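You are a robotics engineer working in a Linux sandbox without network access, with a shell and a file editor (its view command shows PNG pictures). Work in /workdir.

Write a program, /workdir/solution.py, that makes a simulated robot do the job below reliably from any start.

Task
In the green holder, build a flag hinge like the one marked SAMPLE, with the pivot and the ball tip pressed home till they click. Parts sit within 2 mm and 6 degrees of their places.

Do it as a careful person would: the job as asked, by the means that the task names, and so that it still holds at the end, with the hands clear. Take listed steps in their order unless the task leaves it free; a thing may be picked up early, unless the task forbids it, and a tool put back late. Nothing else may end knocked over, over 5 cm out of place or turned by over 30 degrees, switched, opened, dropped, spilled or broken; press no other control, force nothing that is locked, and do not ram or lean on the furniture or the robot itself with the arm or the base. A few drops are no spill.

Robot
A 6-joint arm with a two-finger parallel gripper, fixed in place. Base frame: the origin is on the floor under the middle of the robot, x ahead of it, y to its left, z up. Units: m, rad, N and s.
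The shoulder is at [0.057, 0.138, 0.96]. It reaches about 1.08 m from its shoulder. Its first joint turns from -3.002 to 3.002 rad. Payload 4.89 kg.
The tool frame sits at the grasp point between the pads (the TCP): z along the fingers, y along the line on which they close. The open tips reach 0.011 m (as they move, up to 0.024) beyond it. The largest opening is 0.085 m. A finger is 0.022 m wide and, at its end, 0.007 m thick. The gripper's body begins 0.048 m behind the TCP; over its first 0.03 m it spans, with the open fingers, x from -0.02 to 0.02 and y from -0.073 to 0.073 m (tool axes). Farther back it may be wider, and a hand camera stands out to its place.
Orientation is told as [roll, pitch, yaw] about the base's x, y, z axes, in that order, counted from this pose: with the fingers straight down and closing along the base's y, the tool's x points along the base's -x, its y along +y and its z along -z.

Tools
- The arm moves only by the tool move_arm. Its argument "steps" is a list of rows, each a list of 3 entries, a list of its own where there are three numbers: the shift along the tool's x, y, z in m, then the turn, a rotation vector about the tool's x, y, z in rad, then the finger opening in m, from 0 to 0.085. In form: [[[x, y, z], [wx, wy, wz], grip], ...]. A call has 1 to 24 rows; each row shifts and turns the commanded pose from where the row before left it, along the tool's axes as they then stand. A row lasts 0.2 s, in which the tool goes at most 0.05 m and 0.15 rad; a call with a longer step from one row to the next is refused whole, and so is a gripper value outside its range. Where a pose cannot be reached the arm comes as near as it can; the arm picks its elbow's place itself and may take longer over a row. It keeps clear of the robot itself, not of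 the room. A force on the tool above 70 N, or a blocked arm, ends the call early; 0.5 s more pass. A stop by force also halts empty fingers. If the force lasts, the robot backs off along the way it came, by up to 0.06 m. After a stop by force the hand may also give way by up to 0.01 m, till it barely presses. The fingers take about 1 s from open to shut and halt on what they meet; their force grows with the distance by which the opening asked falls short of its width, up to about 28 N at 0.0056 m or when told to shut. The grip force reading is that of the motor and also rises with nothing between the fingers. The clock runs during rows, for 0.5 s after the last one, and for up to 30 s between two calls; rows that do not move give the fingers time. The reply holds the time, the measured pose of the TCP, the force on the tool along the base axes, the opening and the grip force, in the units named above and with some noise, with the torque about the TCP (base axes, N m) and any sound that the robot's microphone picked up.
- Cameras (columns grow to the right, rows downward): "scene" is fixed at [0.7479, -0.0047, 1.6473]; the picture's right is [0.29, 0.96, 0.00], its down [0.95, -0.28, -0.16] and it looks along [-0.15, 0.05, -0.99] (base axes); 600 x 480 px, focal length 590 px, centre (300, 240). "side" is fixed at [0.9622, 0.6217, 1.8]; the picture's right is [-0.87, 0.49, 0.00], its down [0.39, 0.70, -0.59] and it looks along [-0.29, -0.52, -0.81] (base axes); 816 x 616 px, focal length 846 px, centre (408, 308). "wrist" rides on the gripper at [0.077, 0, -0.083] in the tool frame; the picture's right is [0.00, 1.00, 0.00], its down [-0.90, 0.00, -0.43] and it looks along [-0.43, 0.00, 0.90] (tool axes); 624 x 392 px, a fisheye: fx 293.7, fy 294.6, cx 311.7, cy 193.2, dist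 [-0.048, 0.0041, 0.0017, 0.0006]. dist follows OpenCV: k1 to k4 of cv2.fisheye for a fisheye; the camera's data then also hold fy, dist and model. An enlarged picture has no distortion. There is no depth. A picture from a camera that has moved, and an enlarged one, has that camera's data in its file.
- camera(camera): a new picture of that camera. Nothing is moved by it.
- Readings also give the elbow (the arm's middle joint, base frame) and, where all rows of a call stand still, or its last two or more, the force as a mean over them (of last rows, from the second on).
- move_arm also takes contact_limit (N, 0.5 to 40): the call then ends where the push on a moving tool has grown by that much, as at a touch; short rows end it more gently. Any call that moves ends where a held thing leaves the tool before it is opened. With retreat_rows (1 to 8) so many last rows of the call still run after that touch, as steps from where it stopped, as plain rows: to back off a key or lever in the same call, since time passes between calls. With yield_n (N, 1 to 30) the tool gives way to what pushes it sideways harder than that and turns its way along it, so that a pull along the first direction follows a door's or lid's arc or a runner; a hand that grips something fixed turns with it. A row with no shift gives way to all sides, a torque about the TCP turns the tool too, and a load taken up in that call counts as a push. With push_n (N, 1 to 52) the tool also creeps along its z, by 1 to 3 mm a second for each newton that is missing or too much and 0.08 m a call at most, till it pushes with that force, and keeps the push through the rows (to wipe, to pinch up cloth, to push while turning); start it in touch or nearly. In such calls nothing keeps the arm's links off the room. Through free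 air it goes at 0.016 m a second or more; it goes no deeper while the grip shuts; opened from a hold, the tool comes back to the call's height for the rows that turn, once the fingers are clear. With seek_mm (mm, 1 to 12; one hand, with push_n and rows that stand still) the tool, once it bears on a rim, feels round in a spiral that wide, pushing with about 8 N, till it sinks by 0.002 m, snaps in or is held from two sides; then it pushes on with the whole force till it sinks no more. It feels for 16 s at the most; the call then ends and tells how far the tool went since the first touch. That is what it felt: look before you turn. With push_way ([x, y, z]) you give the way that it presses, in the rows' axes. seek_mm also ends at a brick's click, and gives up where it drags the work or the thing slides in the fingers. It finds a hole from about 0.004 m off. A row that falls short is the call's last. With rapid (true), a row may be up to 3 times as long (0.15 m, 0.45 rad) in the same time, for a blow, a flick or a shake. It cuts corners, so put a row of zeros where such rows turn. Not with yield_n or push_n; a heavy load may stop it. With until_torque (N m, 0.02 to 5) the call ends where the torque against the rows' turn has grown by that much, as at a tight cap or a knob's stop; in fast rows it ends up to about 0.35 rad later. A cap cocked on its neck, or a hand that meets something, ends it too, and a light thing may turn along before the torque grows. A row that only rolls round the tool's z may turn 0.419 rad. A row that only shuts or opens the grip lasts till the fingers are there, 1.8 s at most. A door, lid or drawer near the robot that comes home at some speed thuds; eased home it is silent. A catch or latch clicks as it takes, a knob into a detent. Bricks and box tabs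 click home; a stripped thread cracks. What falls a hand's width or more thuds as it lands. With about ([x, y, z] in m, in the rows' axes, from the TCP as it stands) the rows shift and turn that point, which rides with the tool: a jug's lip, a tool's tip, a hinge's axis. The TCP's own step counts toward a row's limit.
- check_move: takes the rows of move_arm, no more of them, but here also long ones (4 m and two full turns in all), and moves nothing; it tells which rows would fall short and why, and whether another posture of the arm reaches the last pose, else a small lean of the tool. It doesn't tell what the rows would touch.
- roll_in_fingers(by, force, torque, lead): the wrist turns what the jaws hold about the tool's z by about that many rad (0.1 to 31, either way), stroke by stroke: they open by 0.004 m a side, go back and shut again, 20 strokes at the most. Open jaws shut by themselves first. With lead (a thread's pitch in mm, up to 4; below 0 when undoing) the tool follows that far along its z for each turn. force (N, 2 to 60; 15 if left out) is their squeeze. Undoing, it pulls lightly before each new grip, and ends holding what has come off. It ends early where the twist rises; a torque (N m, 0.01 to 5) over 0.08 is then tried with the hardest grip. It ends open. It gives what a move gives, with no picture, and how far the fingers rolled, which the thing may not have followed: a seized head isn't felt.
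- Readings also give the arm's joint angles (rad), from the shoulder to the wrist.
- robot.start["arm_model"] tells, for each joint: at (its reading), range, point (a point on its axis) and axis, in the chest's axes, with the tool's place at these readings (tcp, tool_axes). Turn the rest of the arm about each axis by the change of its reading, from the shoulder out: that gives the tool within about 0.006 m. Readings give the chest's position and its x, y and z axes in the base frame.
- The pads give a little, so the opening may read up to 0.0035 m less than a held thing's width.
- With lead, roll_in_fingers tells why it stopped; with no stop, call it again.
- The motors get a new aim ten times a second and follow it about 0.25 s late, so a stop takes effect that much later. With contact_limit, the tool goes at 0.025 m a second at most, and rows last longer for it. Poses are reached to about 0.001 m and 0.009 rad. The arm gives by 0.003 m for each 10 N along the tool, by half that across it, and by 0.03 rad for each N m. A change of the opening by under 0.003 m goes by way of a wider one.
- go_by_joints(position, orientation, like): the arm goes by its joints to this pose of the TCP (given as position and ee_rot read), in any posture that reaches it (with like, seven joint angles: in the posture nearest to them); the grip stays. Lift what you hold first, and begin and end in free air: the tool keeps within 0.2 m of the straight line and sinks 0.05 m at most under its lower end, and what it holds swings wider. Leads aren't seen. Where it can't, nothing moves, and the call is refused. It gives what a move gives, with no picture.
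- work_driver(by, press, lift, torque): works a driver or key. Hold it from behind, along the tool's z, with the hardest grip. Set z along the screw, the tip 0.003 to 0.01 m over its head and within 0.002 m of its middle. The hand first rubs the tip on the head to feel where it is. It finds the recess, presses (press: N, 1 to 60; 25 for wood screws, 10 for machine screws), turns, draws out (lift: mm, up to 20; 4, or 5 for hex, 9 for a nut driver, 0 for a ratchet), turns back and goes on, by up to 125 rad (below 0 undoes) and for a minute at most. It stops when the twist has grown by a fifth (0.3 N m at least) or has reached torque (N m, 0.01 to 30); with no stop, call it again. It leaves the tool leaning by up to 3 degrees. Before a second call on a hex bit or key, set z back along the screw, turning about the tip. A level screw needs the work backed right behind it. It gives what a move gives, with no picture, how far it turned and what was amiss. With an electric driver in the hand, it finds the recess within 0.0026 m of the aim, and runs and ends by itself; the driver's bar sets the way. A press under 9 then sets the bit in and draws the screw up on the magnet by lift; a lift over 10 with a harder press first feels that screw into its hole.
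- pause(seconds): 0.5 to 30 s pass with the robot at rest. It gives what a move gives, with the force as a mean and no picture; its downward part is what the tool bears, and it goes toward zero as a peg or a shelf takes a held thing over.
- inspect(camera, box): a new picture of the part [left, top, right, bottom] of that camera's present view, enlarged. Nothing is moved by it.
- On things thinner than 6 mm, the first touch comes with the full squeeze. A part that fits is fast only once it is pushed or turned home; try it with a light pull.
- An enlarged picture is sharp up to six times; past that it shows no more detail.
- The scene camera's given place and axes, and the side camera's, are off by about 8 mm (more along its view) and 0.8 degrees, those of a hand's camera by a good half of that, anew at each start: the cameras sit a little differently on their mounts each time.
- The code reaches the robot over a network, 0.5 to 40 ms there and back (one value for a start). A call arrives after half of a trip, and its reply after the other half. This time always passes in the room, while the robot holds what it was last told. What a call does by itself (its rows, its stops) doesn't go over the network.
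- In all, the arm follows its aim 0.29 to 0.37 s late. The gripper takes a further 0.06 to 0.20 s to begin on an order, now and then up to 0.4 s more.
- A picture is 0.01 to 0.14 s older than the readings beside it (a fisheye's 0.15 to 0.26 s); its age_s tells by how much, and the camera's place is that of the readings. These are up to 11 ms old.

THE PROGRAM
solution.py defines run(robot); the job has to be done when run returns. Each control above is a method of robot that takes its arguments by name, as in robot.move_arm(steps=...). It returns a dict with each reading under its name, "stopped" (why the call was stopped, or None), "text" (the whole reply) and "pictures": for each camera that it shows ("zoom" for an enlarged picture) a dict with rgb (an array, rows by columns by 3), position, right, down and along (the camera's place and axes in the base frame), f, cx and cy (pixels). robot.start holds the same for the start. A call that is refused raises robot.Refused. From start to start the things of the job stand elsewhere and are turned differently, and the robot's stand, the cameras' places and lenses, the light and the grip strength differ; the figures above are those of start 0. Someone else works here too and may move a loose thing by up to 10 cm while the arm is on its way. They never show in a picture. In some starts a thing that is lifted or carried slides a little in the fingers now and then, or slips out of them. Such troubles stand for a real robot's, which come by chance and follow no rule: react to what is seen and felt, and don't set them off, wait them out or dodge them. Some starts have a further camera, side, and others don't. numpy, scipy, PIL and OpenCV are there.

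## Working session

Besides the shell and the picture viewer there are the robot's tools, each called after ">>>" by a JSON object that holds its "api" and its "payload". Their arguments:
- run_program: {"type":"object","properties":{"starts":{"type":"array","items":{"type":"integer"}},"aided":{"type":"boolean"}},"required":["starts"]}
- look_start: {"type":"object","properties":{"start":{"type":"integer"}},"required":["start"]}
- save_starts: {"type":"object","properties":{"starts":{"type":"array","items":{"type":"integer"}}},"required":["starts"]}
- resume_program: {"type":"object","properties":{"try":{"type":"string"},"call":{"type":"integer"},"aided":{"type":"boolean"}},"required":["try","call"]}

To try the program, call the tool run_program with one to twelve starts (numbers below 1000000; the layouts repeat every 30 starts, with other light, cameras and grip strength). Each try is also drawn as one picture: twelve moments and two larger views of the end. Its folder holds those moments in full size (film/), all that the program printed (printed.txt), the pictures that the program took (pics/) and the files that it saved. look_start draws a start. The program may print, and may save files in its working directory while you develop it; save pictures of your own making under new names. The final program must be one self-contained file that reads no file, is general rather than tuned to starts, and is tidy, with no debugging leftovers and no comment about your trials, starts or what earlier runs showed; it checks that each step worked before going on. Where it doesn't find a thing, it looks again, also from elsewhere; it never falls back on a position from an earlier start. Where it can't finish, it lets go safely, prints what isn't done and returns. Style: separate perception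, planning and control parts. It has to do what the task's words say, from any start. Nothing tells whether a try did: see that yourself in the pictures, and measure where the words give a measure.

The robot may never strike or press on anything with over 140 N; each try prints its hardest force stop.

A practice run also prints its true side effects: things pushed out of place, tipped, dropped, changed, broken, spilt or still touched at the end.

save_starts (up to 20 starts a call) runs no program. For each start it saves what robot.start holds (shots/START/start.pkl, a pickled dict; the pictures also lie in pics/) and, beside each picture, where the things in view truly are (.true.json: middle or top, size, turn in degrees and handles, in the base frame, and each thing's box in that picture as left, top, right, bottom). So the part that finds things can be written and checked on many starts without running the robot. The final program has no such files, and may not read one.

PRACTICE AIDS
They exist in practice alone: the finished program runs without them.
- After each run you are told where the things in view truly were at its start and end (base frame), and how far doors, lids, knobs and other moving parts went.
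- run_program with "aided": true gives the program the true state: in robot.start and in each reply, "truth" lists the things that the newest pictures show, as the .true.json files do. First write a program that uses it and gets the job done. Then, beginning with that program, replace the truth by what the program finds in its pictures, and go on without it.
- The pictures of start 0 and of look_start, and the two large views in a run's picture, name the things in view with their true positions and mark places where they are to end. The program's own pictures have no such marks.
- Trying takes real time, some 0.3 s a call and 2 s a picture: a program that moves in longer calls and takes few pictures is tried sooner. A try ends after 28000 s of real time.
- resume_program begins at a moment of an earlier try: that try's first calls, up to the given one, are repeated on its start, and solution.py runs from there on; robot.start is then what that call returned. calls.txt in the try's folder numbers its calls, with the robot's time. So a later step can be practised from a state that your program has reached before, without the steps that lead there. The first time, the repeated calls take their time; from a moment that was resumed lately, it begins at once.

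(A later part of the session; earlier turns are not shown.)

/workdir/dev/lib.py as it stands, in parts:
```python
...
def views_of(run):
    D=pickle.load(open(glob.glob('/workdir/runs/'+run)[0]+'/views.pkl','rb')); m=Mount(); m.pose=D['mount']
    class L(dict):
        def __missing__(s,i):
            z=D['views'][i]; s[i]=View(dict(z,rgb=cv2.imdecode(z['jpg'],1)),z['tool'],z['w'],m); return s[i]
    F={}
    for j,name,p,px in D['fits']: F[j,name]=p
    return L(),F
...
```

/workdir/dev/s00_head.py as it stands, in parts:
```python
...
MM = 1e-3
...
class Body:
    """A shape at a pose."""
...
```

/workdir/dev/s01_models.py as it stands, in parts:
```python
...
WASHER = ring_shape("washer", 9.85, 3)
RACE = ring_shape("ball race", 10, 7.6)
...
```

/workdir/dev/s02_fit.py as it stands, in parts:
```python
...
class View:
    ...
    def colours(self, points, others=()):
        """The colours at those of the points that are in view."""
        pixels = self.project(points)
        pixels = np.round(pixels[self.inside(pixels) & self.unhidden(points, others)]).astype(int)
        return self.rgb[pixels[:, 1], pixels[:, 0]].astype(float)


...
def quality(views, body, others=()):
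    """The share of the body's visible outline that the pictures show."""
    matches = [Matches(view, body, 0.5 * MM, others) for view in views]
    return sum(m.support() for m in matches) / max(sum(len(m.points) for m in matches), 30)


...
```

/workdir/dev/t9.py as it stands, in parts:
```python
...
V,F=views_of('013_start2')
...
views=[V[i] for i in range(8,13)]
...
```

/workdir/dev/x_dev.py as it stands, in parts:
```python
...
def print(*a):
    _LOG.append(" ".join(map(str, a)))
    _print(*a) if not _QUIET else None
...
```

View /workdir/runs/015_start5/film.png

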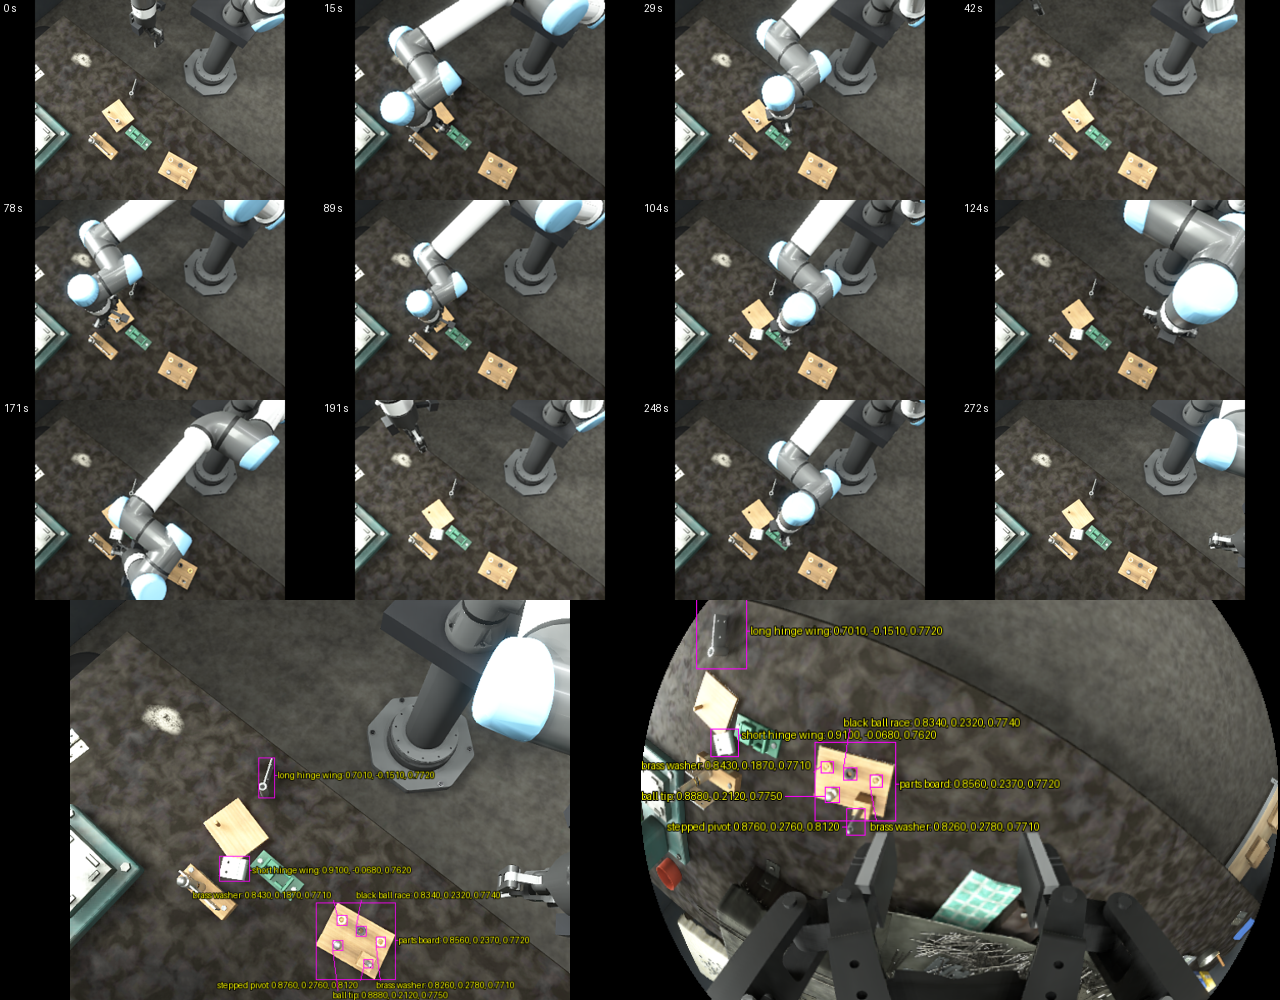

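```bash
dmesg 2>/dev/null | tail -5; cat /sys/fs/cgroup/memory.max /sys/fs/cgroup/memory.peak /sys/fs/cgroup/memory.events 2>/dev/null; ulimit -a | grep -E "mem|cpu"; df -h /workdir | tail -1; du -sh /workdir/runs; cat /workdir/dev/lib.py; ls /workdir/runs/015_start5/pics | tail -30; cat /workdir/dev/v.py
```

```text
max locked memory           (kbytes, -l) 8192
max memory size             (kbytes, -m) unlimited
cpu time                   (seconds, -t) unlimited
virtual memory              (kbytes, -v) unlimited
/dev/vda        252G  2.7G   79G   4% /
1.2G	/workdir/runs
import glob,pickle,time,sys,json,re
for _f in sorted(glob.glob('/workdir/dev/s[0-9][0-9]_*.py')): exec(compile(open(_f).read(),_f,'exec'))
np.set_printoptions(suppress=True,linewidth=170,precision=3)
def draw(v,bodies,k=1,others=()):
    im=cv2.resize(v.rgb,None,fx=k,fy=k,interpolation=cv2.INTER_CUBIC)
    for b in bodies:
        for u in v.outline(b,others)[1]: cv2.circle(im,tuple(np.round(((u+.5)*k-.5)*16).astype(int).tolist()),14,(255,0,0),-1,cv2.LINE_AA,4)
    return im
def sheet(ims,cols,name='/workdir/pics/a.png',scale=1):
    ims=list(ims)
    while len(ims)%cols: ims.append(ims[0]*0)
    M=np.vstack([np.hstack(ims[i:i+cols]) for i in range(0,len(ims),cols)]); cv2.imwrite(name,cv2.resize(M,None,fx=scale,fy=scale,interpolation=cv2.INTER_AREA)[...,::-1])
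def show(b): return f"{b.shape.name} {np.round(b.at*1e3,2)} axis {np.round(b.pose[:3,2],3)} yaw {np.degrees(heading(b.pose[:3,0])):.1f} q {b.quality:.2f}"
def views_of(run):
    D=pickle.load(open(glob.glob('/workdir/runs/'+run)[0]+'/views.pkl','rb')); m=Mount(); m.pose=D['mount']
    class L(dict):
        def __missing__(s,i):
            z=D['views'][i]; s[i]=View(dict(z,rgb=cv2.imdecode(z['jpg'],1)),z['tool'],z['w'],m); return s[i]
    F={}
    for j,name,p,px in D['fits']: F[j,name]=p
    return L(),F
def crop(v,point,half,bodies=(),out=470,others=()):
    u=v.project(np.array(point)); h=half*v.scale(point); k=out/(2*h)
    im=cv2.warpAffine(v.rgb,np.array([[k,0,out/2-k*u[0]],[0,k,out/2-k*u[1]]]),(out,out),flags=cv2.INTER_CUBIC)
    for b in bodies:
        for p in v.outline(b,others)[1]: cv2.circle(im,tuple(np.round(((p-u)*k+out/2)*16).astype(int).tolist()),18,(255,0,0),-1,cv2.LINE_AA,4)
    return im
083_zoom.json
083_zoom.png
085_zoom.json
085_zoom.png
088_zoom.json
088_zoom.png
090_zoom.json
090_zoom.png
092_zoom.json
092_zoom.png
094_zoom.json
094_zoom.png
098_zoom.json
098_zoom.png
099_zoom.json
099_zoom.png
105_zoom.json
105_zoom.png
107_zoom.json
107_zoom.png
110_zoom.json
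110_zoom.png
112_zoom.json
112_zoom.png
114_zoom.json
114_zoom.png
116_zoom.json
116_zoom.png
118_zoom.json
118_zoom.png
# usage: v.py RUNDIR [view indices...]  -> pics/a.png with the fitted outlines
import sys,pickle,cv2,numpy as np,glob
d=glob.glob('/workdir/runs/'+sys.argv[1])[0]; D=pickle.load(open(d+'/views.pkl','rb'))
idx=[int(a) for a in sys.argv[2:]] or range(len(D['views'])); ims=[]
for i in idx:
    im=cv2.imdecode(D['views'][i]['jpg'],1)[...,::-1].copy(); last={}
    for j,name,p,px in D['fits']:
        if j==i: last[name]=px
    for k,px in enumerate(last.values()):
        for u in px: cv2.circle(im,tuple(np.round(u*16).astype(int).tolist()),16,[(0,0,255),(255,0,255),(0,255,255)][k%3],-1,cv2.LINE_AA,4)
    cv2.putText(im,str(i),(8,40),0,1.3,(0,255,0),3); ims.append(im)
c=min(len(ims),2 if len(ims)==4 else 3 if len(ims)<=9 else 4 if len(ims)<=16 else 6)
while len(ims)%c: ims.append(ims[0]*0)
M=np.vstack([np.hstack(ims[i:i+c]) for i in range(0,len(ims),c)]); s=min(1,1400/M.shape[1])
cv2.imwrite('/workdir/pics/a.png',cv2.resize(M,None,fx=s,fy=s,interpolation=cv2.INTER_AREA))
```

View /workdir/runs/015_start1/film.png

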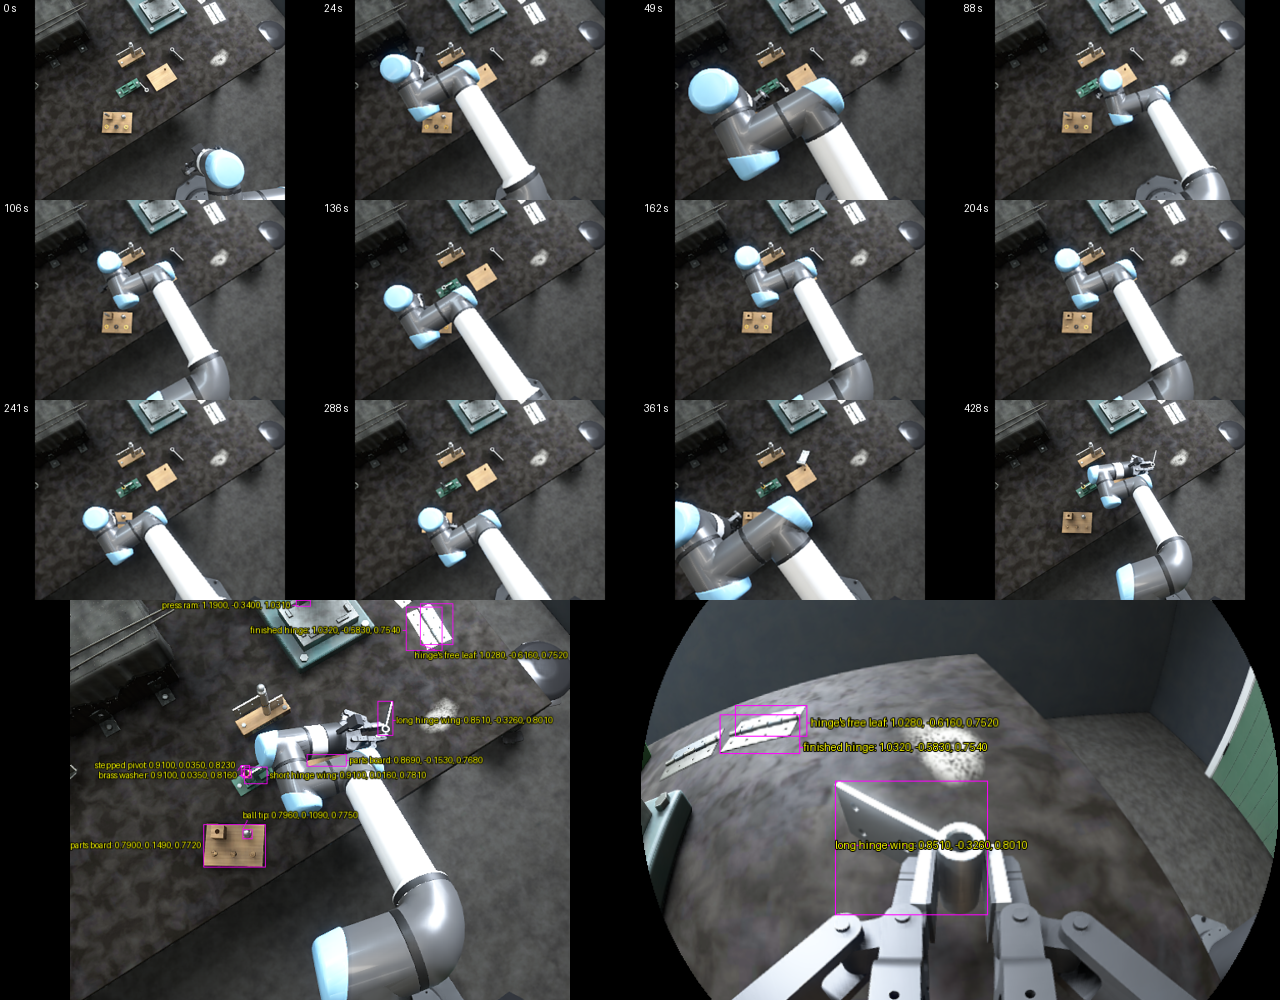

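```bash
cd /workdir; sed -n 61,150p runs/015_start3/log.txt | cut -c1-170 | grep -v "view\|^>"; grep -B14 "^!!" runs/015_start4/log.txt | cut -c1-220;  grep -B14 "^!!" runs/015_start21/log.txt | cut -c1-220
```

```text
   #34 t88.2 [4]  p[639.6, -357.9, 823.8] F[-0.05, 0.0, 0.04] w0.0323 g0.0  
   #35 t91.1 [11] push_n=5 p[639.6, -358.1, 801.9] F[0.12, 0.06, 0.12] w0.0323 g0.0  
   #36 t92.1 [2] push_n=2.5 p[639.9, -358.0, 800.0] F[-0.46, 0.06, -0.07] w0.0323 g0.1  
   #37 t93.2 [2] push_n=2.5 p[639.4, -358.0, 797.8] F[0.39, -0.07, 0.07] w0.0323 g0.0  
   #38 t94.2 [2] push_n=2.5 p[639.7, -358.0, 795.9] F[-0.07, -0.06, 0.01] w0.0323 g0.1  
   #39 t96.3 [4]  p[639.7, -357.9, 795.9] F[-0.15, 0.2, 0.03] w0.02 g38.7  
   #40 t98.3 [7]  p[639.1, -358.4, 829.5] F[0.09, -0.07, -1.51] w0.02 g38.7  
   #41 t104.0 [24]  p[795.2, -90.0, 925.3] F[0.6, 0.2, -1.2] w0.02 g38.7  
   #42 t106.3 [8]  p[810.3, -63.3, 850.1] F[0.51, -0.12, -1.84] w0.02 g38.3  
      find_held [16]  short wing [810.2, -64.1, 804.2] ax [0.003, -0.005, 1.0] yaw -112.0 q 0.74 moved [0.1, -0.9, -0.8] 22deg
   #44 t108.7 [7]  p[809.7, -66.1, 853.5] F[0.09, -0.24, -1.25] w0.02 g38.6  
      find_held [17]  short wing [809.9, -67.1, 807.7] ax [0.004, 0.003, 1.0] yaw -102.4 q 0.83 moved [0.0, 0.0, 0.0] 13deg
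   #46 t110.8 [5]  p[810.0, -65.1, 853.2] F[-0.45, 0.02, -1.65] w0.02 g38.5  
      find_held [18]  short wing [810.4, -66.0, 807.3] ax [0.005, 0.001, 1.0] yaw -98.6 q 0.84 moved [0.0, 0.0, -0.1] 9deg
   #48 t112.9 [5]  p[808.8, -64.8, 852.4] F[-0.01, 0.06, -1.57] w0.02 g38.7  
      find_held [19]  short wing [809.6, -65.6, 806.4] ax [-0.0, 0.0, 1.0] yaw -86.4 q 0.83 moved [0.0, 0.0, -0.1] 4deg
   #50 t114.7 [4]  p[809.0, -65.0, 824.8] F[0.38, -0.32, -1.57] w0.02 g38.5  
   #51 t116.1 [4]  p[809.3, -64.2, 826.7] F[-0.21, -0.01, -1.44] w0.02 g38.9  
   #52 t118.8 [10] push_n=5 p[809.6, -64.0, 819.2] F[-1.06, 0.35, 1.9] w0.02 g38.9  
   #53 t120.8 [7] push_n=5 p[809.7, -64.0, 819.0] F[-1.27, 0.79, 3.18] w0.02 g38.4  
   #54 t122.9 [7]  p[808.8, -64.3, 851.6] F[0.14, 0.21, -1.55] w0.02 g38.8  
      find_held [20]  short wing [810.0, -65.6, 805.6] ax [-0.015, 0.017, 1.0] yaw -91.5 q 0.82 moved [0.3, -0.4, 0.0] 2deg
   #56 t124.7 [4]  p[809.3, -63.1, 823.5] F[0.01, -0.3, -1.54] w0.02 g38.7  
   #57 t126.2 [4]  p[809.2, -64.3, 826.2] F[0.01, -0.03, -1.28] w0.02 g38.3  
   #58 t127.6 [4]  p[809.2, -64.4, 824.7] F[0.07, 0.01, -1.48] w0.02 g38.8  
   #59 t129.1 [4]  p[810.2, -65.1, 826.4] F[0.01, -0.03, -1.27] w0.02 g39.1  
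   #60 t130.5 [4]  p[810.2, -63.9, 824.5] F[-0.01, 0.02, -1.63] w0.02 g38.3  
   #61 t132.0 [4]  p[810.1, -63.9, 826.1] F[0.11, -0.18, -1.33] w0.02 g38.7  
   #62 t133.4 [4]  p[810.4, -63.9, 824.4] F[0.11, 0.06, -1.31] w0.02 g38.6  
   #63 t134.9 [4]  p[809.3, -63.7, 827.1] F[-0.02, -0.08, -1.71] w0.02 g39.1  
   #64 t137.6 [10] push_n=5 p[809.5, -64.1, 818.8] F[-0.67, 0.92, 1.64] w0.02 g38.7  
   #65 t139.6 [7] push_n=5 p[809.6, -64.1, 818.8] F[-0.8, 1.34, 3.34] w0.02 g38.8  
   #66 t141.7 [7]  p[809.0, -63.6, 853.3] F[-0.12, -0.1, -1.11] w0.02 g38.8  
      find_held [21]  short wing [809.8, -64.7, 807.3] ax [-0.013, 0.022, 1.0] yaw -94.6 q 0.84 moved [0.4, -0.4, -0.0] 5deg
   #68 t143.4 [4]  p[810.5, -65.4, 823.9] F[0.16, -0.1, -1.78] w0.02 g38.7  
   #69 t144.9 [4]  p[809.3, -65.3, 826.5] F[0.03, 0.06, -1.51] w0.02 g38.7  
   #70 t146.4 [4]  p[809.7, -65.3, 824.9] F[0.27, 0.24, -1.62] w0.02 g38.7  
   #71 t148.8 [9] push_n=5 p[809.2, -65.9, 817.6] F[-1.79, -1.95, 1.45] w0.02 g38.9  
   #72 t150.7 [6] push_n=5 p[809.1, -65.9, 817.6] F[-2.76, -2.39, 3.66] w0.02 g39.0  
   #73 t152.7 [7]  p[809.4, -65.8, 851.6] F[-0.11, -0.14, -1.19] w0.02 g39.0  
      find_held [22]  short wing [809.5, -66.3, 805.7] ax [0.001, 0.01, 1.0] yaw -85.9 q 0.86 moved [-0.0, 0.1, 0.1] 4deg
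   #75 t154.6 [4]  p[810.9, -64.4, 823.8] F[0.26, 0.22, -1.67] w0.02 g39.1  
   #76 t156.0 [4]  p[810.0, -64.2, 825.6] F[0.01, 0.01, -1.58] w0.02 g39.1  
   #77 t158.7 [10] push_n=5 p[810.3, -64.2, 819.6] F[-1.22, 0.51, 2.18] w0.02 g38.8  
   #78 t160.8 [7] push_n=5 p[810.4, -64.2, 819.6] F[-1.48, 0.51, 3.63] w0.02 g38.9  
   #79 t162.8 [7]  p[810.2, -64.3, 851.1] F[-0.11, 0.11, -1.35] w0.02 g38.4  
      find_held [23]  short wing [810.4, -64.6, 805.2] ax [-0.002, 0.006, 1.0] yaw -90.3 q 0.81 moved [-0.0, -0.1, 0.1] 1deg
   #81 t164.6 [4]  p[810.1, -65.1, 824.2] F[0.27, -0.1, -1.47] w0.02 g38.8  
   #82 t166.1 [4]  p[809.3, -65.2, 826.6] F[0.05, 0.13, -1.6] w0.02 g38.3  
   #83 t167.5 [4]  p[809.5, -65.0, 824.7] F[0.04, 0.13, -1.41] w0.02 g38.9  
   #84 t169.0 [4]  p[810.2, -65.2, 826.4] F[0.02, 0.15, -1.28] w0.02 g38.7  
   #85 t171.6 [10] push_n=5 p[810.3, -65.3, 819.2] F[-1.14, 0.28, 1.92] w0.02 g38.3  
   #86 t173.7 [7] push_n=5 p[810.4, -65.3, 819.2] F[-1.65, 0.64, 3.43] w0.02 g38.9  
   #87 t175.8 [7]  p[810.4, -65.1, 850.8] F[0.1, -0.01, -1.57] w0.02 g38.5  
      find_held [24]  short wing [810.5, -65.6, 804.9] ax [-0.002, 0.015, 1.0] yaw -85.1 q 0.81 moved [0.2, -0.2, -0.0] 5deg
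   #89 t177.5 [4]  p[809.5, -64.9, 824.6] F[0.05, 0.09, -1.81] w0.02 g39.0  
   #90 t178.9 [4]  p[810.2, -65.0, 826.0] F[-0.07, 0.13, -1.59] w0.02 g39.0  
   #91 t180.4 [4]  p[810.7, -64.0, 824.7] F[-0.07, -0.01, -1.35] w0.02 g38.9  
   #92 t181.8 [4]  p[809.7, -63.9, 827.7] F[-0.18, 0.07, -1.46] w0.02 g39.0  
   #93 t183.3 [4]  p[810.4, -64.8, 824.8] F[-0.02, -0.03, -1.39] w0.02 g39.0  
   #94 t184.8 [4]  p[810.6, -64.3, 826.7] F[-0.21, 0.04, -1.36] w0.02 g38.4  
   #95 t187.4 [10] push_n=5 p[810.9, -63.9, 818.9] F[-0.88, 0.55, 1.96] w0.02 g38.7  
   #96 t189.5 [7] push_n=5 p[811.0, -64.0, 818.8] F[-0.78, 0.58, 3.44] w0.02 g39.0  
   #97 t191.5 [7]  p[810.5, -64.2, 852.9] F[-0.25, -0.09, -1.11] w0.02 g38.6  
   #188 t361.7 [5]  p[835.3, -311.0, 829.4] F[0.08, -0.29, -0.08] w0.0526 g0.0  
   #189 view 49
      find_again [48, 49]  long wing [833.7, -314.8, 748.6] ax [0.007, 0.056, 0.998] yaw 81.9 q 0.94 moved [-0.0, 0.1, 0.8] 0deg
> pick_up long wing [833.7, -314.8, 748.6] ax [0.007, 0.056, 0.998] yaw 81.9 q 0.84
   #190 t364.0 [4]  p[833.9, -310.3, 823.4] F[0.03, 0.27, -0.46] w0.0323 g0.0  
   #191 t367.0 [12] push_n=5 p[833.9, -311.7, 797.7] F[0.22, 0.0, 0.12] w0.0323 g0.0  
   #192 t368.0 [2] push_n=2.5 p[833.9, -311.6, 795.5] F[-0.25, 0.3, 0.13] w0.0323 g0.1  
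   #193 t369.0 [2] push_n=2.5 p[834.2, -311.7, 793.5] F[-0.19, 0.06, -0.18] w0.0323 g0.1  
   #194 t370.0 [2] push_n=2.5 p[834.1, -311.8, 791.4] F[0.06, 0.06, -0.24] w0.0323 g0.0  
   #195 t372.0 [4]  p[834.2, -311.8, 791.5] F[0.11, -0.07, 0.09] w0.0203 g41.6  
   #196 t374.0 [7]  p[833.5, -313.0, 827.3] F[0.29, -0.06, -1.47] w0.0203 g42.0  
> set_down
> line_up
   #197 t376.0 [14]  p[832.9, -291.0, 924.9] F[0.2, 1.4, 2.1] w0.0001 g31.1 stopped in row 7: the held thing left the tool; the commanded pose is now the measured one {'stopped in row 7': 'the held thing left the tool; t
!! the arm was stopped on its way: stopped in row 7: the held thing left the tool; the commanded pose is now the measured one
   #206 view 55
      find_again [54, 55]  ball tip [930.3, 247.0, 758.3] ax [-0.007, 0.004, 1.0] yaw -72.0 q 0.95 moved [-0.5, 0.4, 1.9] 5deg
< approach 3s
> pick_up ball tip [930.3, 247.0, 758.3] ax [-0.007, 0.004, 1.0] yaw -72.0 q 0.72
   #207 t400.5 [4]  p[930.0, 247.2, 815.4] F[0.18, 0.45, -0.49] w0.0316 g0.1  
   #208 t403.6 [12] push_n=5 p[930.2, 247.3, 790.7] F[0.39, -0.04, -0.01] w0.0316 g0.0  
   #209 t404.5 [2] push_n=5 p[930.4, 247.1, 786.8] F[0.24, -0.07, -0.19] w0.0316 g0.1  
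   #210 t406.4 [2] push_n=2.5 p[930.2, 247.4, 784.9] F[0.0, -0.24, 0.03] w0.0316 g0.1  
   #211 t409.0 [4]  p[930.3, 247.4, 783.9] F[0.0, 0.35, 0.14] w0.0201 g21.0  
   #212 t411.9 [7]  p[930.4, 247.1, 819.2] F[-0.01, 0.06, -0.37] w0.0201 g22.2  
< pick_up 21s
> set_down
> line_up
   #213 t415.0 [14]  p[905.5, 221.6, 908.3] F[1.3, -1.6, 2.1] w0.0 g18.0 stopped in row 9: the held thing left the tool; the commanded pose is now the measured one {'stopped in row 9': 'the held thing left the tool; the 
!! the arm was stopped on its way: stopped in row 9: the held thing left the tool; the commanded pose is now the measured one
```

```bash
cd /workdir; python dev/v.py 015_start3 15 16 17 18 19 20 21 22 23 24 25 26; sed -n 150,260p runs/015_start3/log.txt | cut -c1-170 | grep -v "view\|^>\|^       [a-z]" | head -60
```

```text
   #97 t191.5 [7]  p[810.5, -64.2, 852.9] F[-0.25, -0.09, -1.11] w0.02 g38.6  
      find_held [25]  short wing [810.8, -64.8, 806.9] ax [-0.011, 0.021, 1.0] yaw -99.0 q 0.81 moved [0.4, -0.4, -0.1] 9deg
!! the short wing does not go into its place
Looking again, as the short wing does not go into its place.
   #99 t194.2 [8]  p[809.6, -65.1, 935.9] F[-0.09, -0.06, -1.52] w0.02 g39.2  
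   #100 t198.2 [14]  p[785.0, 192.8, 828.1] F[0.2, -0.01, -1.7] w0.02 g39.3  
      find_held [26]  short wing [784.3, 193.3, 782.3] ax [0.003, -0.002, 1.0] yaw -76.1 q 0.81 moved [-0.3, 0.1, 0.2] 1deg
   #102 t200.4 [4]  p[785.3, 193.7, 800.1] F[0.28, 0.25, -1.72] w0.02 g38.6  
   #103 t201.9 [4]  p[786.4, 192.8, 802.8] F[-0.26, -0.15, -1.45] w0.02 g38.7  
   #104 t203.3 [4]  p[785.5, 193.7, 800.8] F[-0.07, 0.02, -1.36] w0.02 g38.7  
   #105 t204.8 [4]  p[785.0, 192.8, 802.3] F[0.09, 0.09, -1.28] w0.02 g39.0  
   #106 t206.3 [4]  p[786.3, 192.8, 801.1] F[0.02, -0.02, -1.32] w0.02 g39.3  
   #107 t207.7 [4]  p[786.2, 192.6, 803.2] F[-0.13, 0.14, -1.26] w0.02 g38.7  
   #108 t209.2 [4]  p[786.1, 192.8, 800.6] F[0.4, 0.16, -1.48] w0.02 g38.6  
   #109 t210.6 [4]  p[786.0, 192.7, 802.6] F[-0.23, 0.08, -1.45] w0.02 g39.0  
   #110 t212.1 [4]  p[786.1, 192.9, 800.1] F[0.25, 0.19, -1.56] w0.02 g39.2  
   #111 t213.6 [4]  p[785.1, 192.8, 802.6] F[0.12, -0.01, -1.48] w0.02 g38.5  
   #112 t214.8 [3] push_n=5 p[785.3, 193.2, 796.4] F[0.05, 0.17, -1.31] w0.02 g39.1  
   #113 t215.9 [2] push_n=2.5 p[785.3, 193.2, 795.9] F[-0.2, 0.13, 0.28] w0.02 g39.1  
   #114 t216.9 [2] push_n=2.5 p[785.3, 193.2, 795.9] F[0.5, 0.32, 1.08] w0.02 g38.6  
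   #115 t218.8 [4]  p[785.4, 193.1, 794.9] F[0.18, 0.11, 0.09] w0.0305 g0.2  
   #116 t220.4 [5]  p[785.1, 192.2, 833.7] F[-0.12, 0.04, 0.28] w0.0305 g0.2  
   #117 t222.3 [4]  p[785.1, 192.2, 833.7] F[-0.02, -0.04, -0.09] w0.0402 g0.1  
   #118 t224.4 [7]  p[786.3, 193.2, 912.7] F[0.04, -0.41, -0.2] w0.0402 g0.0  
   #119 t227.2 [10]  p[785.2, -63.6, 919.5] F[0.0, -0.39, 0.05] w0.0402 g0.0  
   #121 t231.6 [18]  p[784.8, -105.6, 920.2] F[0.03, -0.2, 0.06] w0.0402 g0.0  
      find_over [27, 28] NONE short wing [814.2, -64.0, 761.7] ax [-0.392, -0.042, 0.919] yaw -90.0 q 0.27 moved [4.2, 1.4, 3.2] 23deg
   #123 t239.5 [13]  p[656.2, -386.6, 1133.1] F[-0.31, -0.48, 0.47] w0.0402 g0.1  
   #125 t241.9 [8]  p[725.6, -222.7, 1129.3] F[0.26, 0.46, -0.2] w0.0402 g0.0  
   #127 t244.3 [8]  p[757.0, -62.4, 1131.2] F[0.27, 0.26, 0.26] w0.0402 g0.1  
   #129 t246.8 [8]  p[752.8, 105.7, 1127.0] F[0.03, 0.01, 0.02] w0.0402 g0.0  
   #131 t249.2 [8]  p[710.9, 268.1, 1132.2] F[-0.02, 0.42, -0.17] w0.0402 g0.1  
< search 21s
< take_stock 22s
< recover 28s
      plan goal cost 0.00 snug False tool z [0.0, 0.0, -1.0] y [0.45, 0.89, 0.0] 0.2s
   #133 t273.6 [12]  p[782.8, 192.2, 901.5] F[-0.19, -0.23, 0.14] w0.0524 g0.0  
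      find_again [34]  short wing [784.0, 193.6, 750.6] ax [0.002, -0.001, 1.0] yaw -26.8 q 0.85 moved [0.1, 0.2, -1.2] 0deg
      find_again [35]  short wing [784.5, 193.4, 749.4] ax [0.001, -0.002, 1.0] yaw -26.7 q 0.94 moved [0.5, -0.2, -1.2] 0deg
   #136 t276.8 [5]  p[783.9, 193.7, 829.9] F[0.26, 0.27, -0.32] w0.0524 g0.1  
      find_again [35, 36]  short wing [784.4, 193.4, 750.4] ax [-0.002, 0.0, 1.0] yaw -26.7 q 0.91 moved [-0.1, 0.0, 1.0] 0deg
   #138 t279.2 [4]  p[783.7, 193.2, 823.9] F[0.0, 0.21, -0.17] w0.0324 g0.0  
   #139 t282.1 [11] push_n=5 p[783.7, 193.4, 800.8] F[0.18, -0.03, -0.09] w0.0324 g0.1  
   #140 t283.1 [2] push_n=2.5 p[783.9, 193.1, 798.8] F[0.2, 0.0, 0.1] w0.0324 g0.1  
   #141 t284.2 [2] push_n=2.5 p[783.8, 193.1, 796.8] F[0.09, 0.19, 0.12] w0.0324 g0.2  
   #142 t286.2 [4]  p[783.9, 193.2, 796.9] F[0.13, -0.03, 0.28] w0.0194 g38.6  
   #143 t288.3 [7]  p[783.0, 194.0, 831.0] F[-0.06, -0.13, -1.33] w0.0194 g38.8  
   #144 t293.0 [19]  p[811.1, -64.9, 853.1] F[0.29, 0.3, -1.8] w0.0194 g38.6  
      find_held [37]  short wing [811.0, -65.9, 806.3] ax [0.003, -0.002, 1.0] yaw -88.5 q 0.78 moved [-0.2, -0.5, -0.3] 1deg
   #146 t294.8 [4]  p[810.5, -62.8, 825.4] F[0.23, -0.42, -1.76] w0.0194 g38.6  
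   #147 t296.2 [4]  p[810.4, -63.9, 827.4] F[0.03, -0.01, -1.66] w0.0194 g38.9  
   #148 t297.7 [4]  p[809.4, -63.7, 825.8] F[0.0, -0.14, -1.27] w0.0194 g38.5  
   #149 t299.2 [4]  p[810.3, -63.8, 827.3] F[0.1, -0.09, -1.17] w0.0194 g38.6  
   #150 t301.8 [10] push_n=5 p[810.5, -64.5, 806.9] F[-0.01, -0.67, -1.27] w0.0194 g39.7  
   #151 t303.1 [3] push_n=2.5 p[810.5, -64.5, 805.0] F[-0.44, -1.63, -0.55] w0.0194 g39.1  
   #152 t304.1 [2] push_n=2.5 p[810.6, -64.4, 805.0] F[-0.94, -2.24, 0.98] w0.0194 g38.1  
   #153 t306.4 [4]  p[810.5, -64.5, 805.0] F[-0.08, -0.29, 0.03] w0.0292 g0.1  
   #154 t308.0 [5]  p[810.5, -64.6, 837.3] F[-0.29, 0.04, 0.01] w0.0292 g0.0  
   #155 t311.2 [12]  p[786.4, -62.8, 921.7] F[-0.12, 0.17, 0.09] w0.0292 g0.1  
   #157 t315.6 [18]  p[785.3, -105.3, 920.3] F[-0.19, 0.16, 0.41] w0.0292 g0.1  
```

View /workdir/pics/a.png

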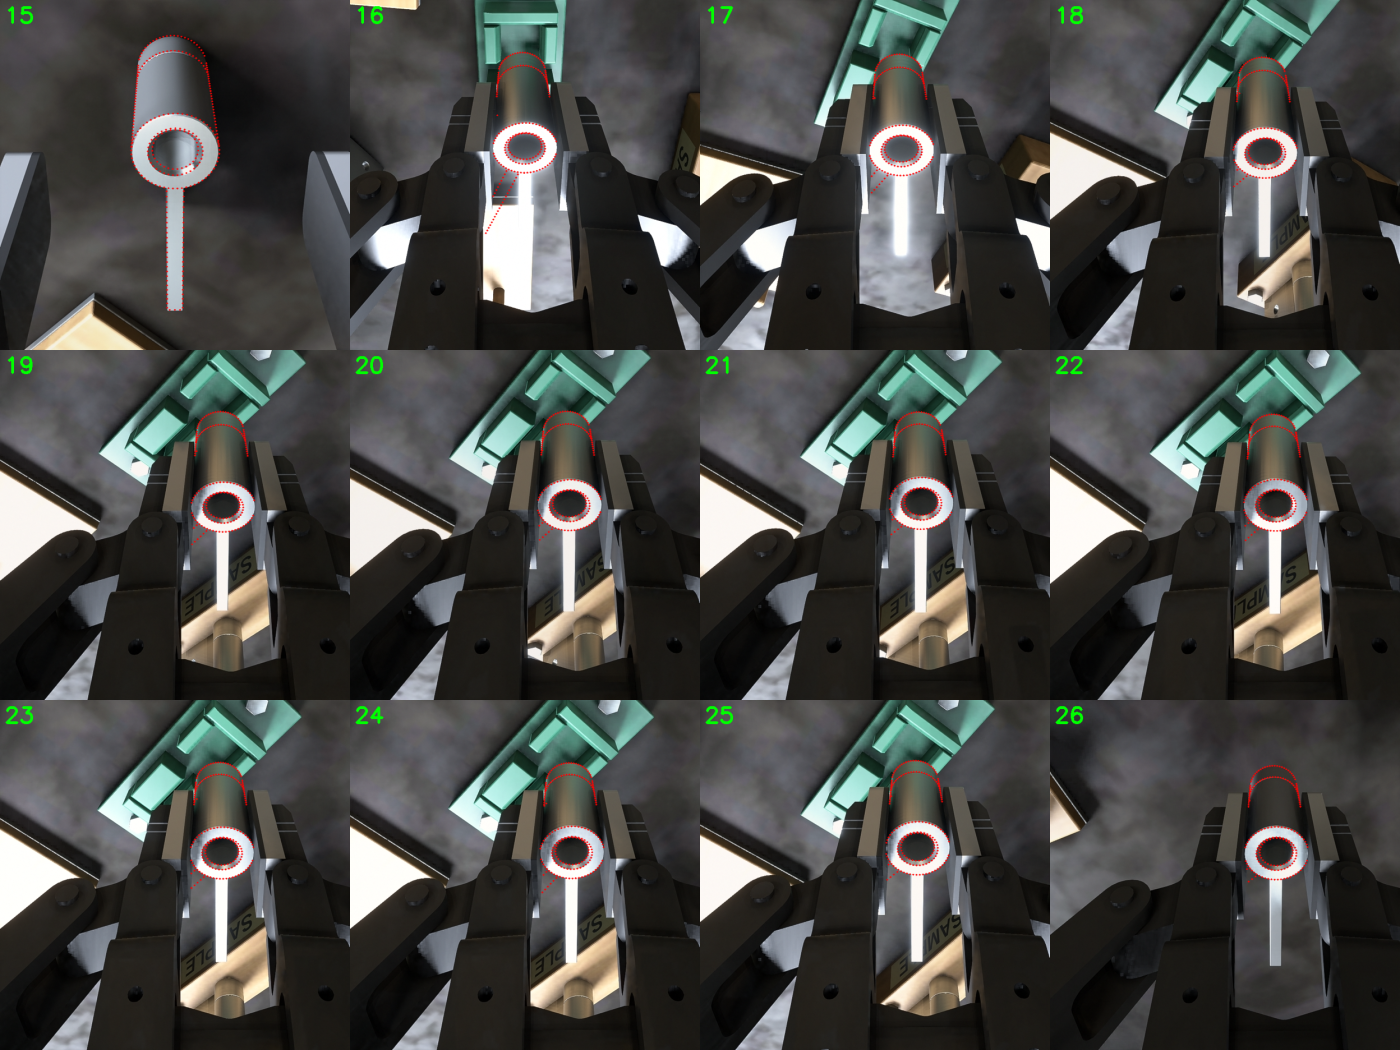

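```bash
cd /workdir; grep -n "find_again \[4[456]" runs/015_start3/log.txt | cut -c1-150; python dev/v.py 015_start3 45 46 47 48; ls dev; ls runs | tr '\n' ' '
```

```text
315:      find_again [46]  parts board [712.9, 22.3, 750.4] ax [0.002, 0.001, 1.0] yaw -95.0 q 0.88 moved [0.5, -0.1, -0.1] 0deg
316:      find_again [46] NONE ball race [691.2, 23.5, 769.6] ax [0.001, -0.001, 1.0] yaw -93.0 q 0.95 moved [0.8, -1.1, -1.7] 0deg
base.py
g1.py
g2.py
g3.py
g4.py
g5.py
g6.py
geo.py
lg.sh
lib.py
mk.sh
mount0.pkl
s00_head.py
s01_models.py
s02_fit.py
s03_find.py
s04_plan.py
s05_arm.py
s06_job.py
sum.sh
t1.py
t10.py
t11.py
t1b.py
t1c.py
t2.py
t3.py
t4.py
t5.py
t6.py
t7.py
t8.py
t9.py
v.py
x_dev.py
x_e1.py
x_e2.py
x_e3.py
x_survey.py
003_start0 004_start0 005_start0 006_start0 006_start1 006_start10 006_start11 006_start2 006_start3 006_start4 006_start5 006_start6 006_start7 006_start8 006_start9 007_start0 008_start0 009_start0 010_start0 011_start0 012_start0 013_start0 013_start2 014_start11 014_start2 014_start21 014_start4 015_start1 015_start12 015_start21 015_start3 015_start4 015_start5 
```

View /workdir/pics/a.png

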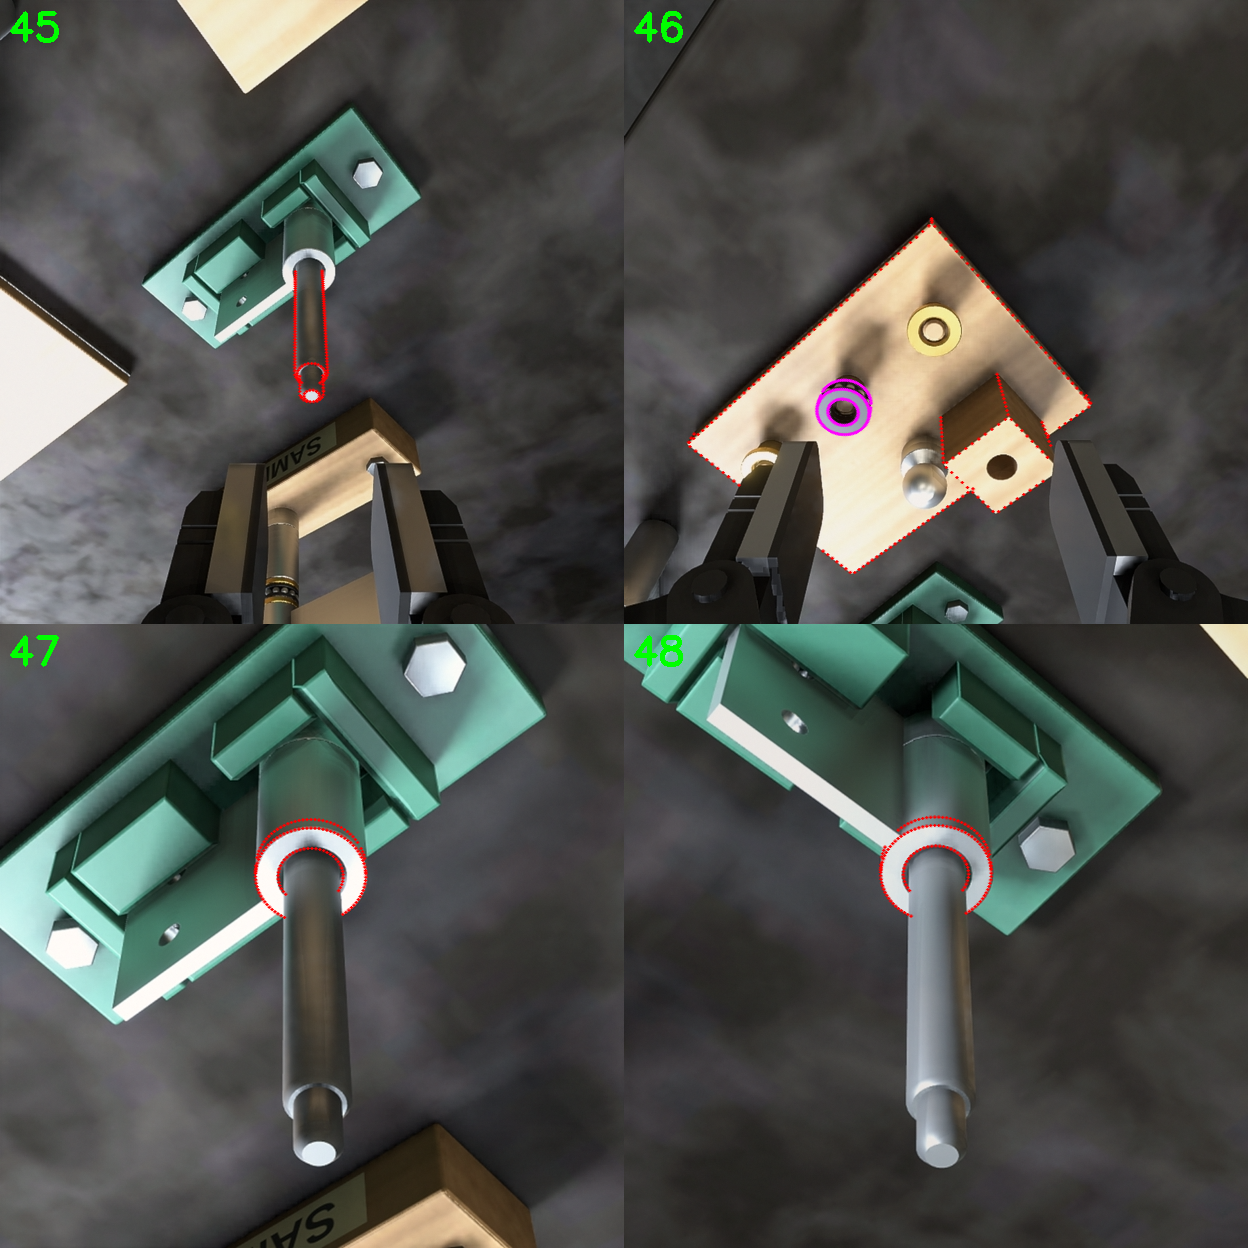

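```bash
cd /workdir/dev; cat > /tmp/col.py <<'E'
exec(open('/workdir/dev/lib.py').read())
import os
R={'washer':[], 'ball race':[]}
for d in sorted(glob.glob('/workdir/runs/01[345]*')):
    if not os.path.exists(d+'/views.pkl'): continue
    try: V,F=views_of(os.path.basename(d))
    except Exception as e: continue
    for (j,name),p in F.items():
        if name in R:
            b=Body(WASHER if name=='washer' else RACE,p); v=V[j]
            if quality([v],b)<0.7: continue
            skin=b.skin(); top=skin[skin[:,2]>skin[:,2].max()-3*MM]; top=top+.25*(b.middle-top)*[1,1,0]
            c=v.colours(top)
            if len(c)>4: R[name].append((*np.median(c+5,axis=0),p[2,3],d[-8:],j))
for n in R:
    a=np.array([r[:4] for r in R[n]]); ratio=np.minimum(a[:,0],a[:,1])/a[:,2]
    print(n,len(a)); 
    o=np.argsort(ratio)
    for i in (o[:14] if n=='washer' else o[-8:]): print('  ',a[i],round(ratio[i],2),R[n][i][4:])
    if n!='washer':
        for i in np.argsort(-a[:,1])[:8]: print('  bright',a[i],round(ratio[i],2),R[n][i][4:])
E
python /tmp/col.py; cat t9.py | head -50
```

```text
washer 116
   [260.    260.    260.      0.765] 1.0 ('4_start4', 23)
   [260.    260.    260.      0.764] 1.0 ('5_start4', 41)
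   [260.    260.    260.      0.768] 1.0 ('5_start4', 42)
   [260.    260.    259.      0.766] 1.0 ('5_start4', 29)
   [259.    260.    256.      0.764] 1.01 ('4_start4', 35)
   [260.    260.    256.      0.893] 1.02 ('4_start4', 45)
   [260.    260.    254.      0.768] 1.02 ('5_start4', 43)
   [256.    256.    243.      0.768] 1.05 ('_start12', 20)
   [260.    260.    233.      0.905] 1.12 ('_start12', 29)
   [260.   260.   225.     0.77] 1.16 ('_start11', 27)
   [260.    260.    223.      0.771] 1.17 ('_start11', 47)
   [260.    260.    220.      0.766] 1.18 ('_start11', 37)
   [257.    252.    210.      0.771] 1.2 ('5_start3', 56)
   [260.    260.    211.      0.766] 1.23 ('_start11', 31)
ball race 62
   [85.    83.5   82.     0.807] 1.02 ('3_start0', 36)
   [51.5   52.    50.5    0.896] 1.02 ('_start11', 34)
   [95.5  92.5  89.5   0.77] 1.03 ('3_start0', 32)
   [107.    104.    100.5     0.769] 1.03 ('3_start0', 31)
   [112.   109.   105.     0.77] 1.04 ('3_start0', 19)
   [108.    105.5   101.      0.768] 1.04 ('3_start0', 25)
   [59.    58.    55.5    0.893] 1.05 ('3_start0', 34)
   [89.5  87.   83.    0.77] 1.05 ('3_start0', 33)
  bright [165.   173.5  188.     0.77] 0.88 ('5_start3', 46)
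  bright [117.    124.    126.      0.768] 0.93 ('5_start4', 23)
  bright [115.5   124.    126.5     0.768] 0.91 ('5_start4', 29)
  bright [113.    118.5   120.      0.771] 0.94 ('4_start4', 23)
  bright [113.5  117.5  125.5    0.77] 0.9 ('5_start3', 61)
  bright [111.5   117.    117.5     0.768] 0.95 ('4_start4', 29)
  bright [110.5   117.    126.      0.769] 0.88 ('5_start3', 54)
  bright [110.    114.    121.5     0.771] 0.91 ('5_start3', 40)
exec(open('/workdir/dev/lib.py').read())
V,F=views_of('013_start2')
part=Body(SHORT,F[15,'short wing']); room=Room(.7498,[])
for g in side_pinches(room,part):
    T=part.pose@g.tool
    if T[2,0]<0: print(round(8/g.cost,1), np.round(T[:3,2],2), np.round(T[:3,1],2))
for v in (V[10],V[11],V[12]): pass
views=[V[i] for i in range(8,13)]
Ly=Layers(views,np.array([.8,0,.7498]),np.array([.28,.55]))
b=best_of(views,Ly.guesses(PEG_BOARD,3),[],.4); print(show(b))
sheet([crop(V[13],b.middle,.1,[b]),crop(V[9],b.middle,.1,[b])],2)
```

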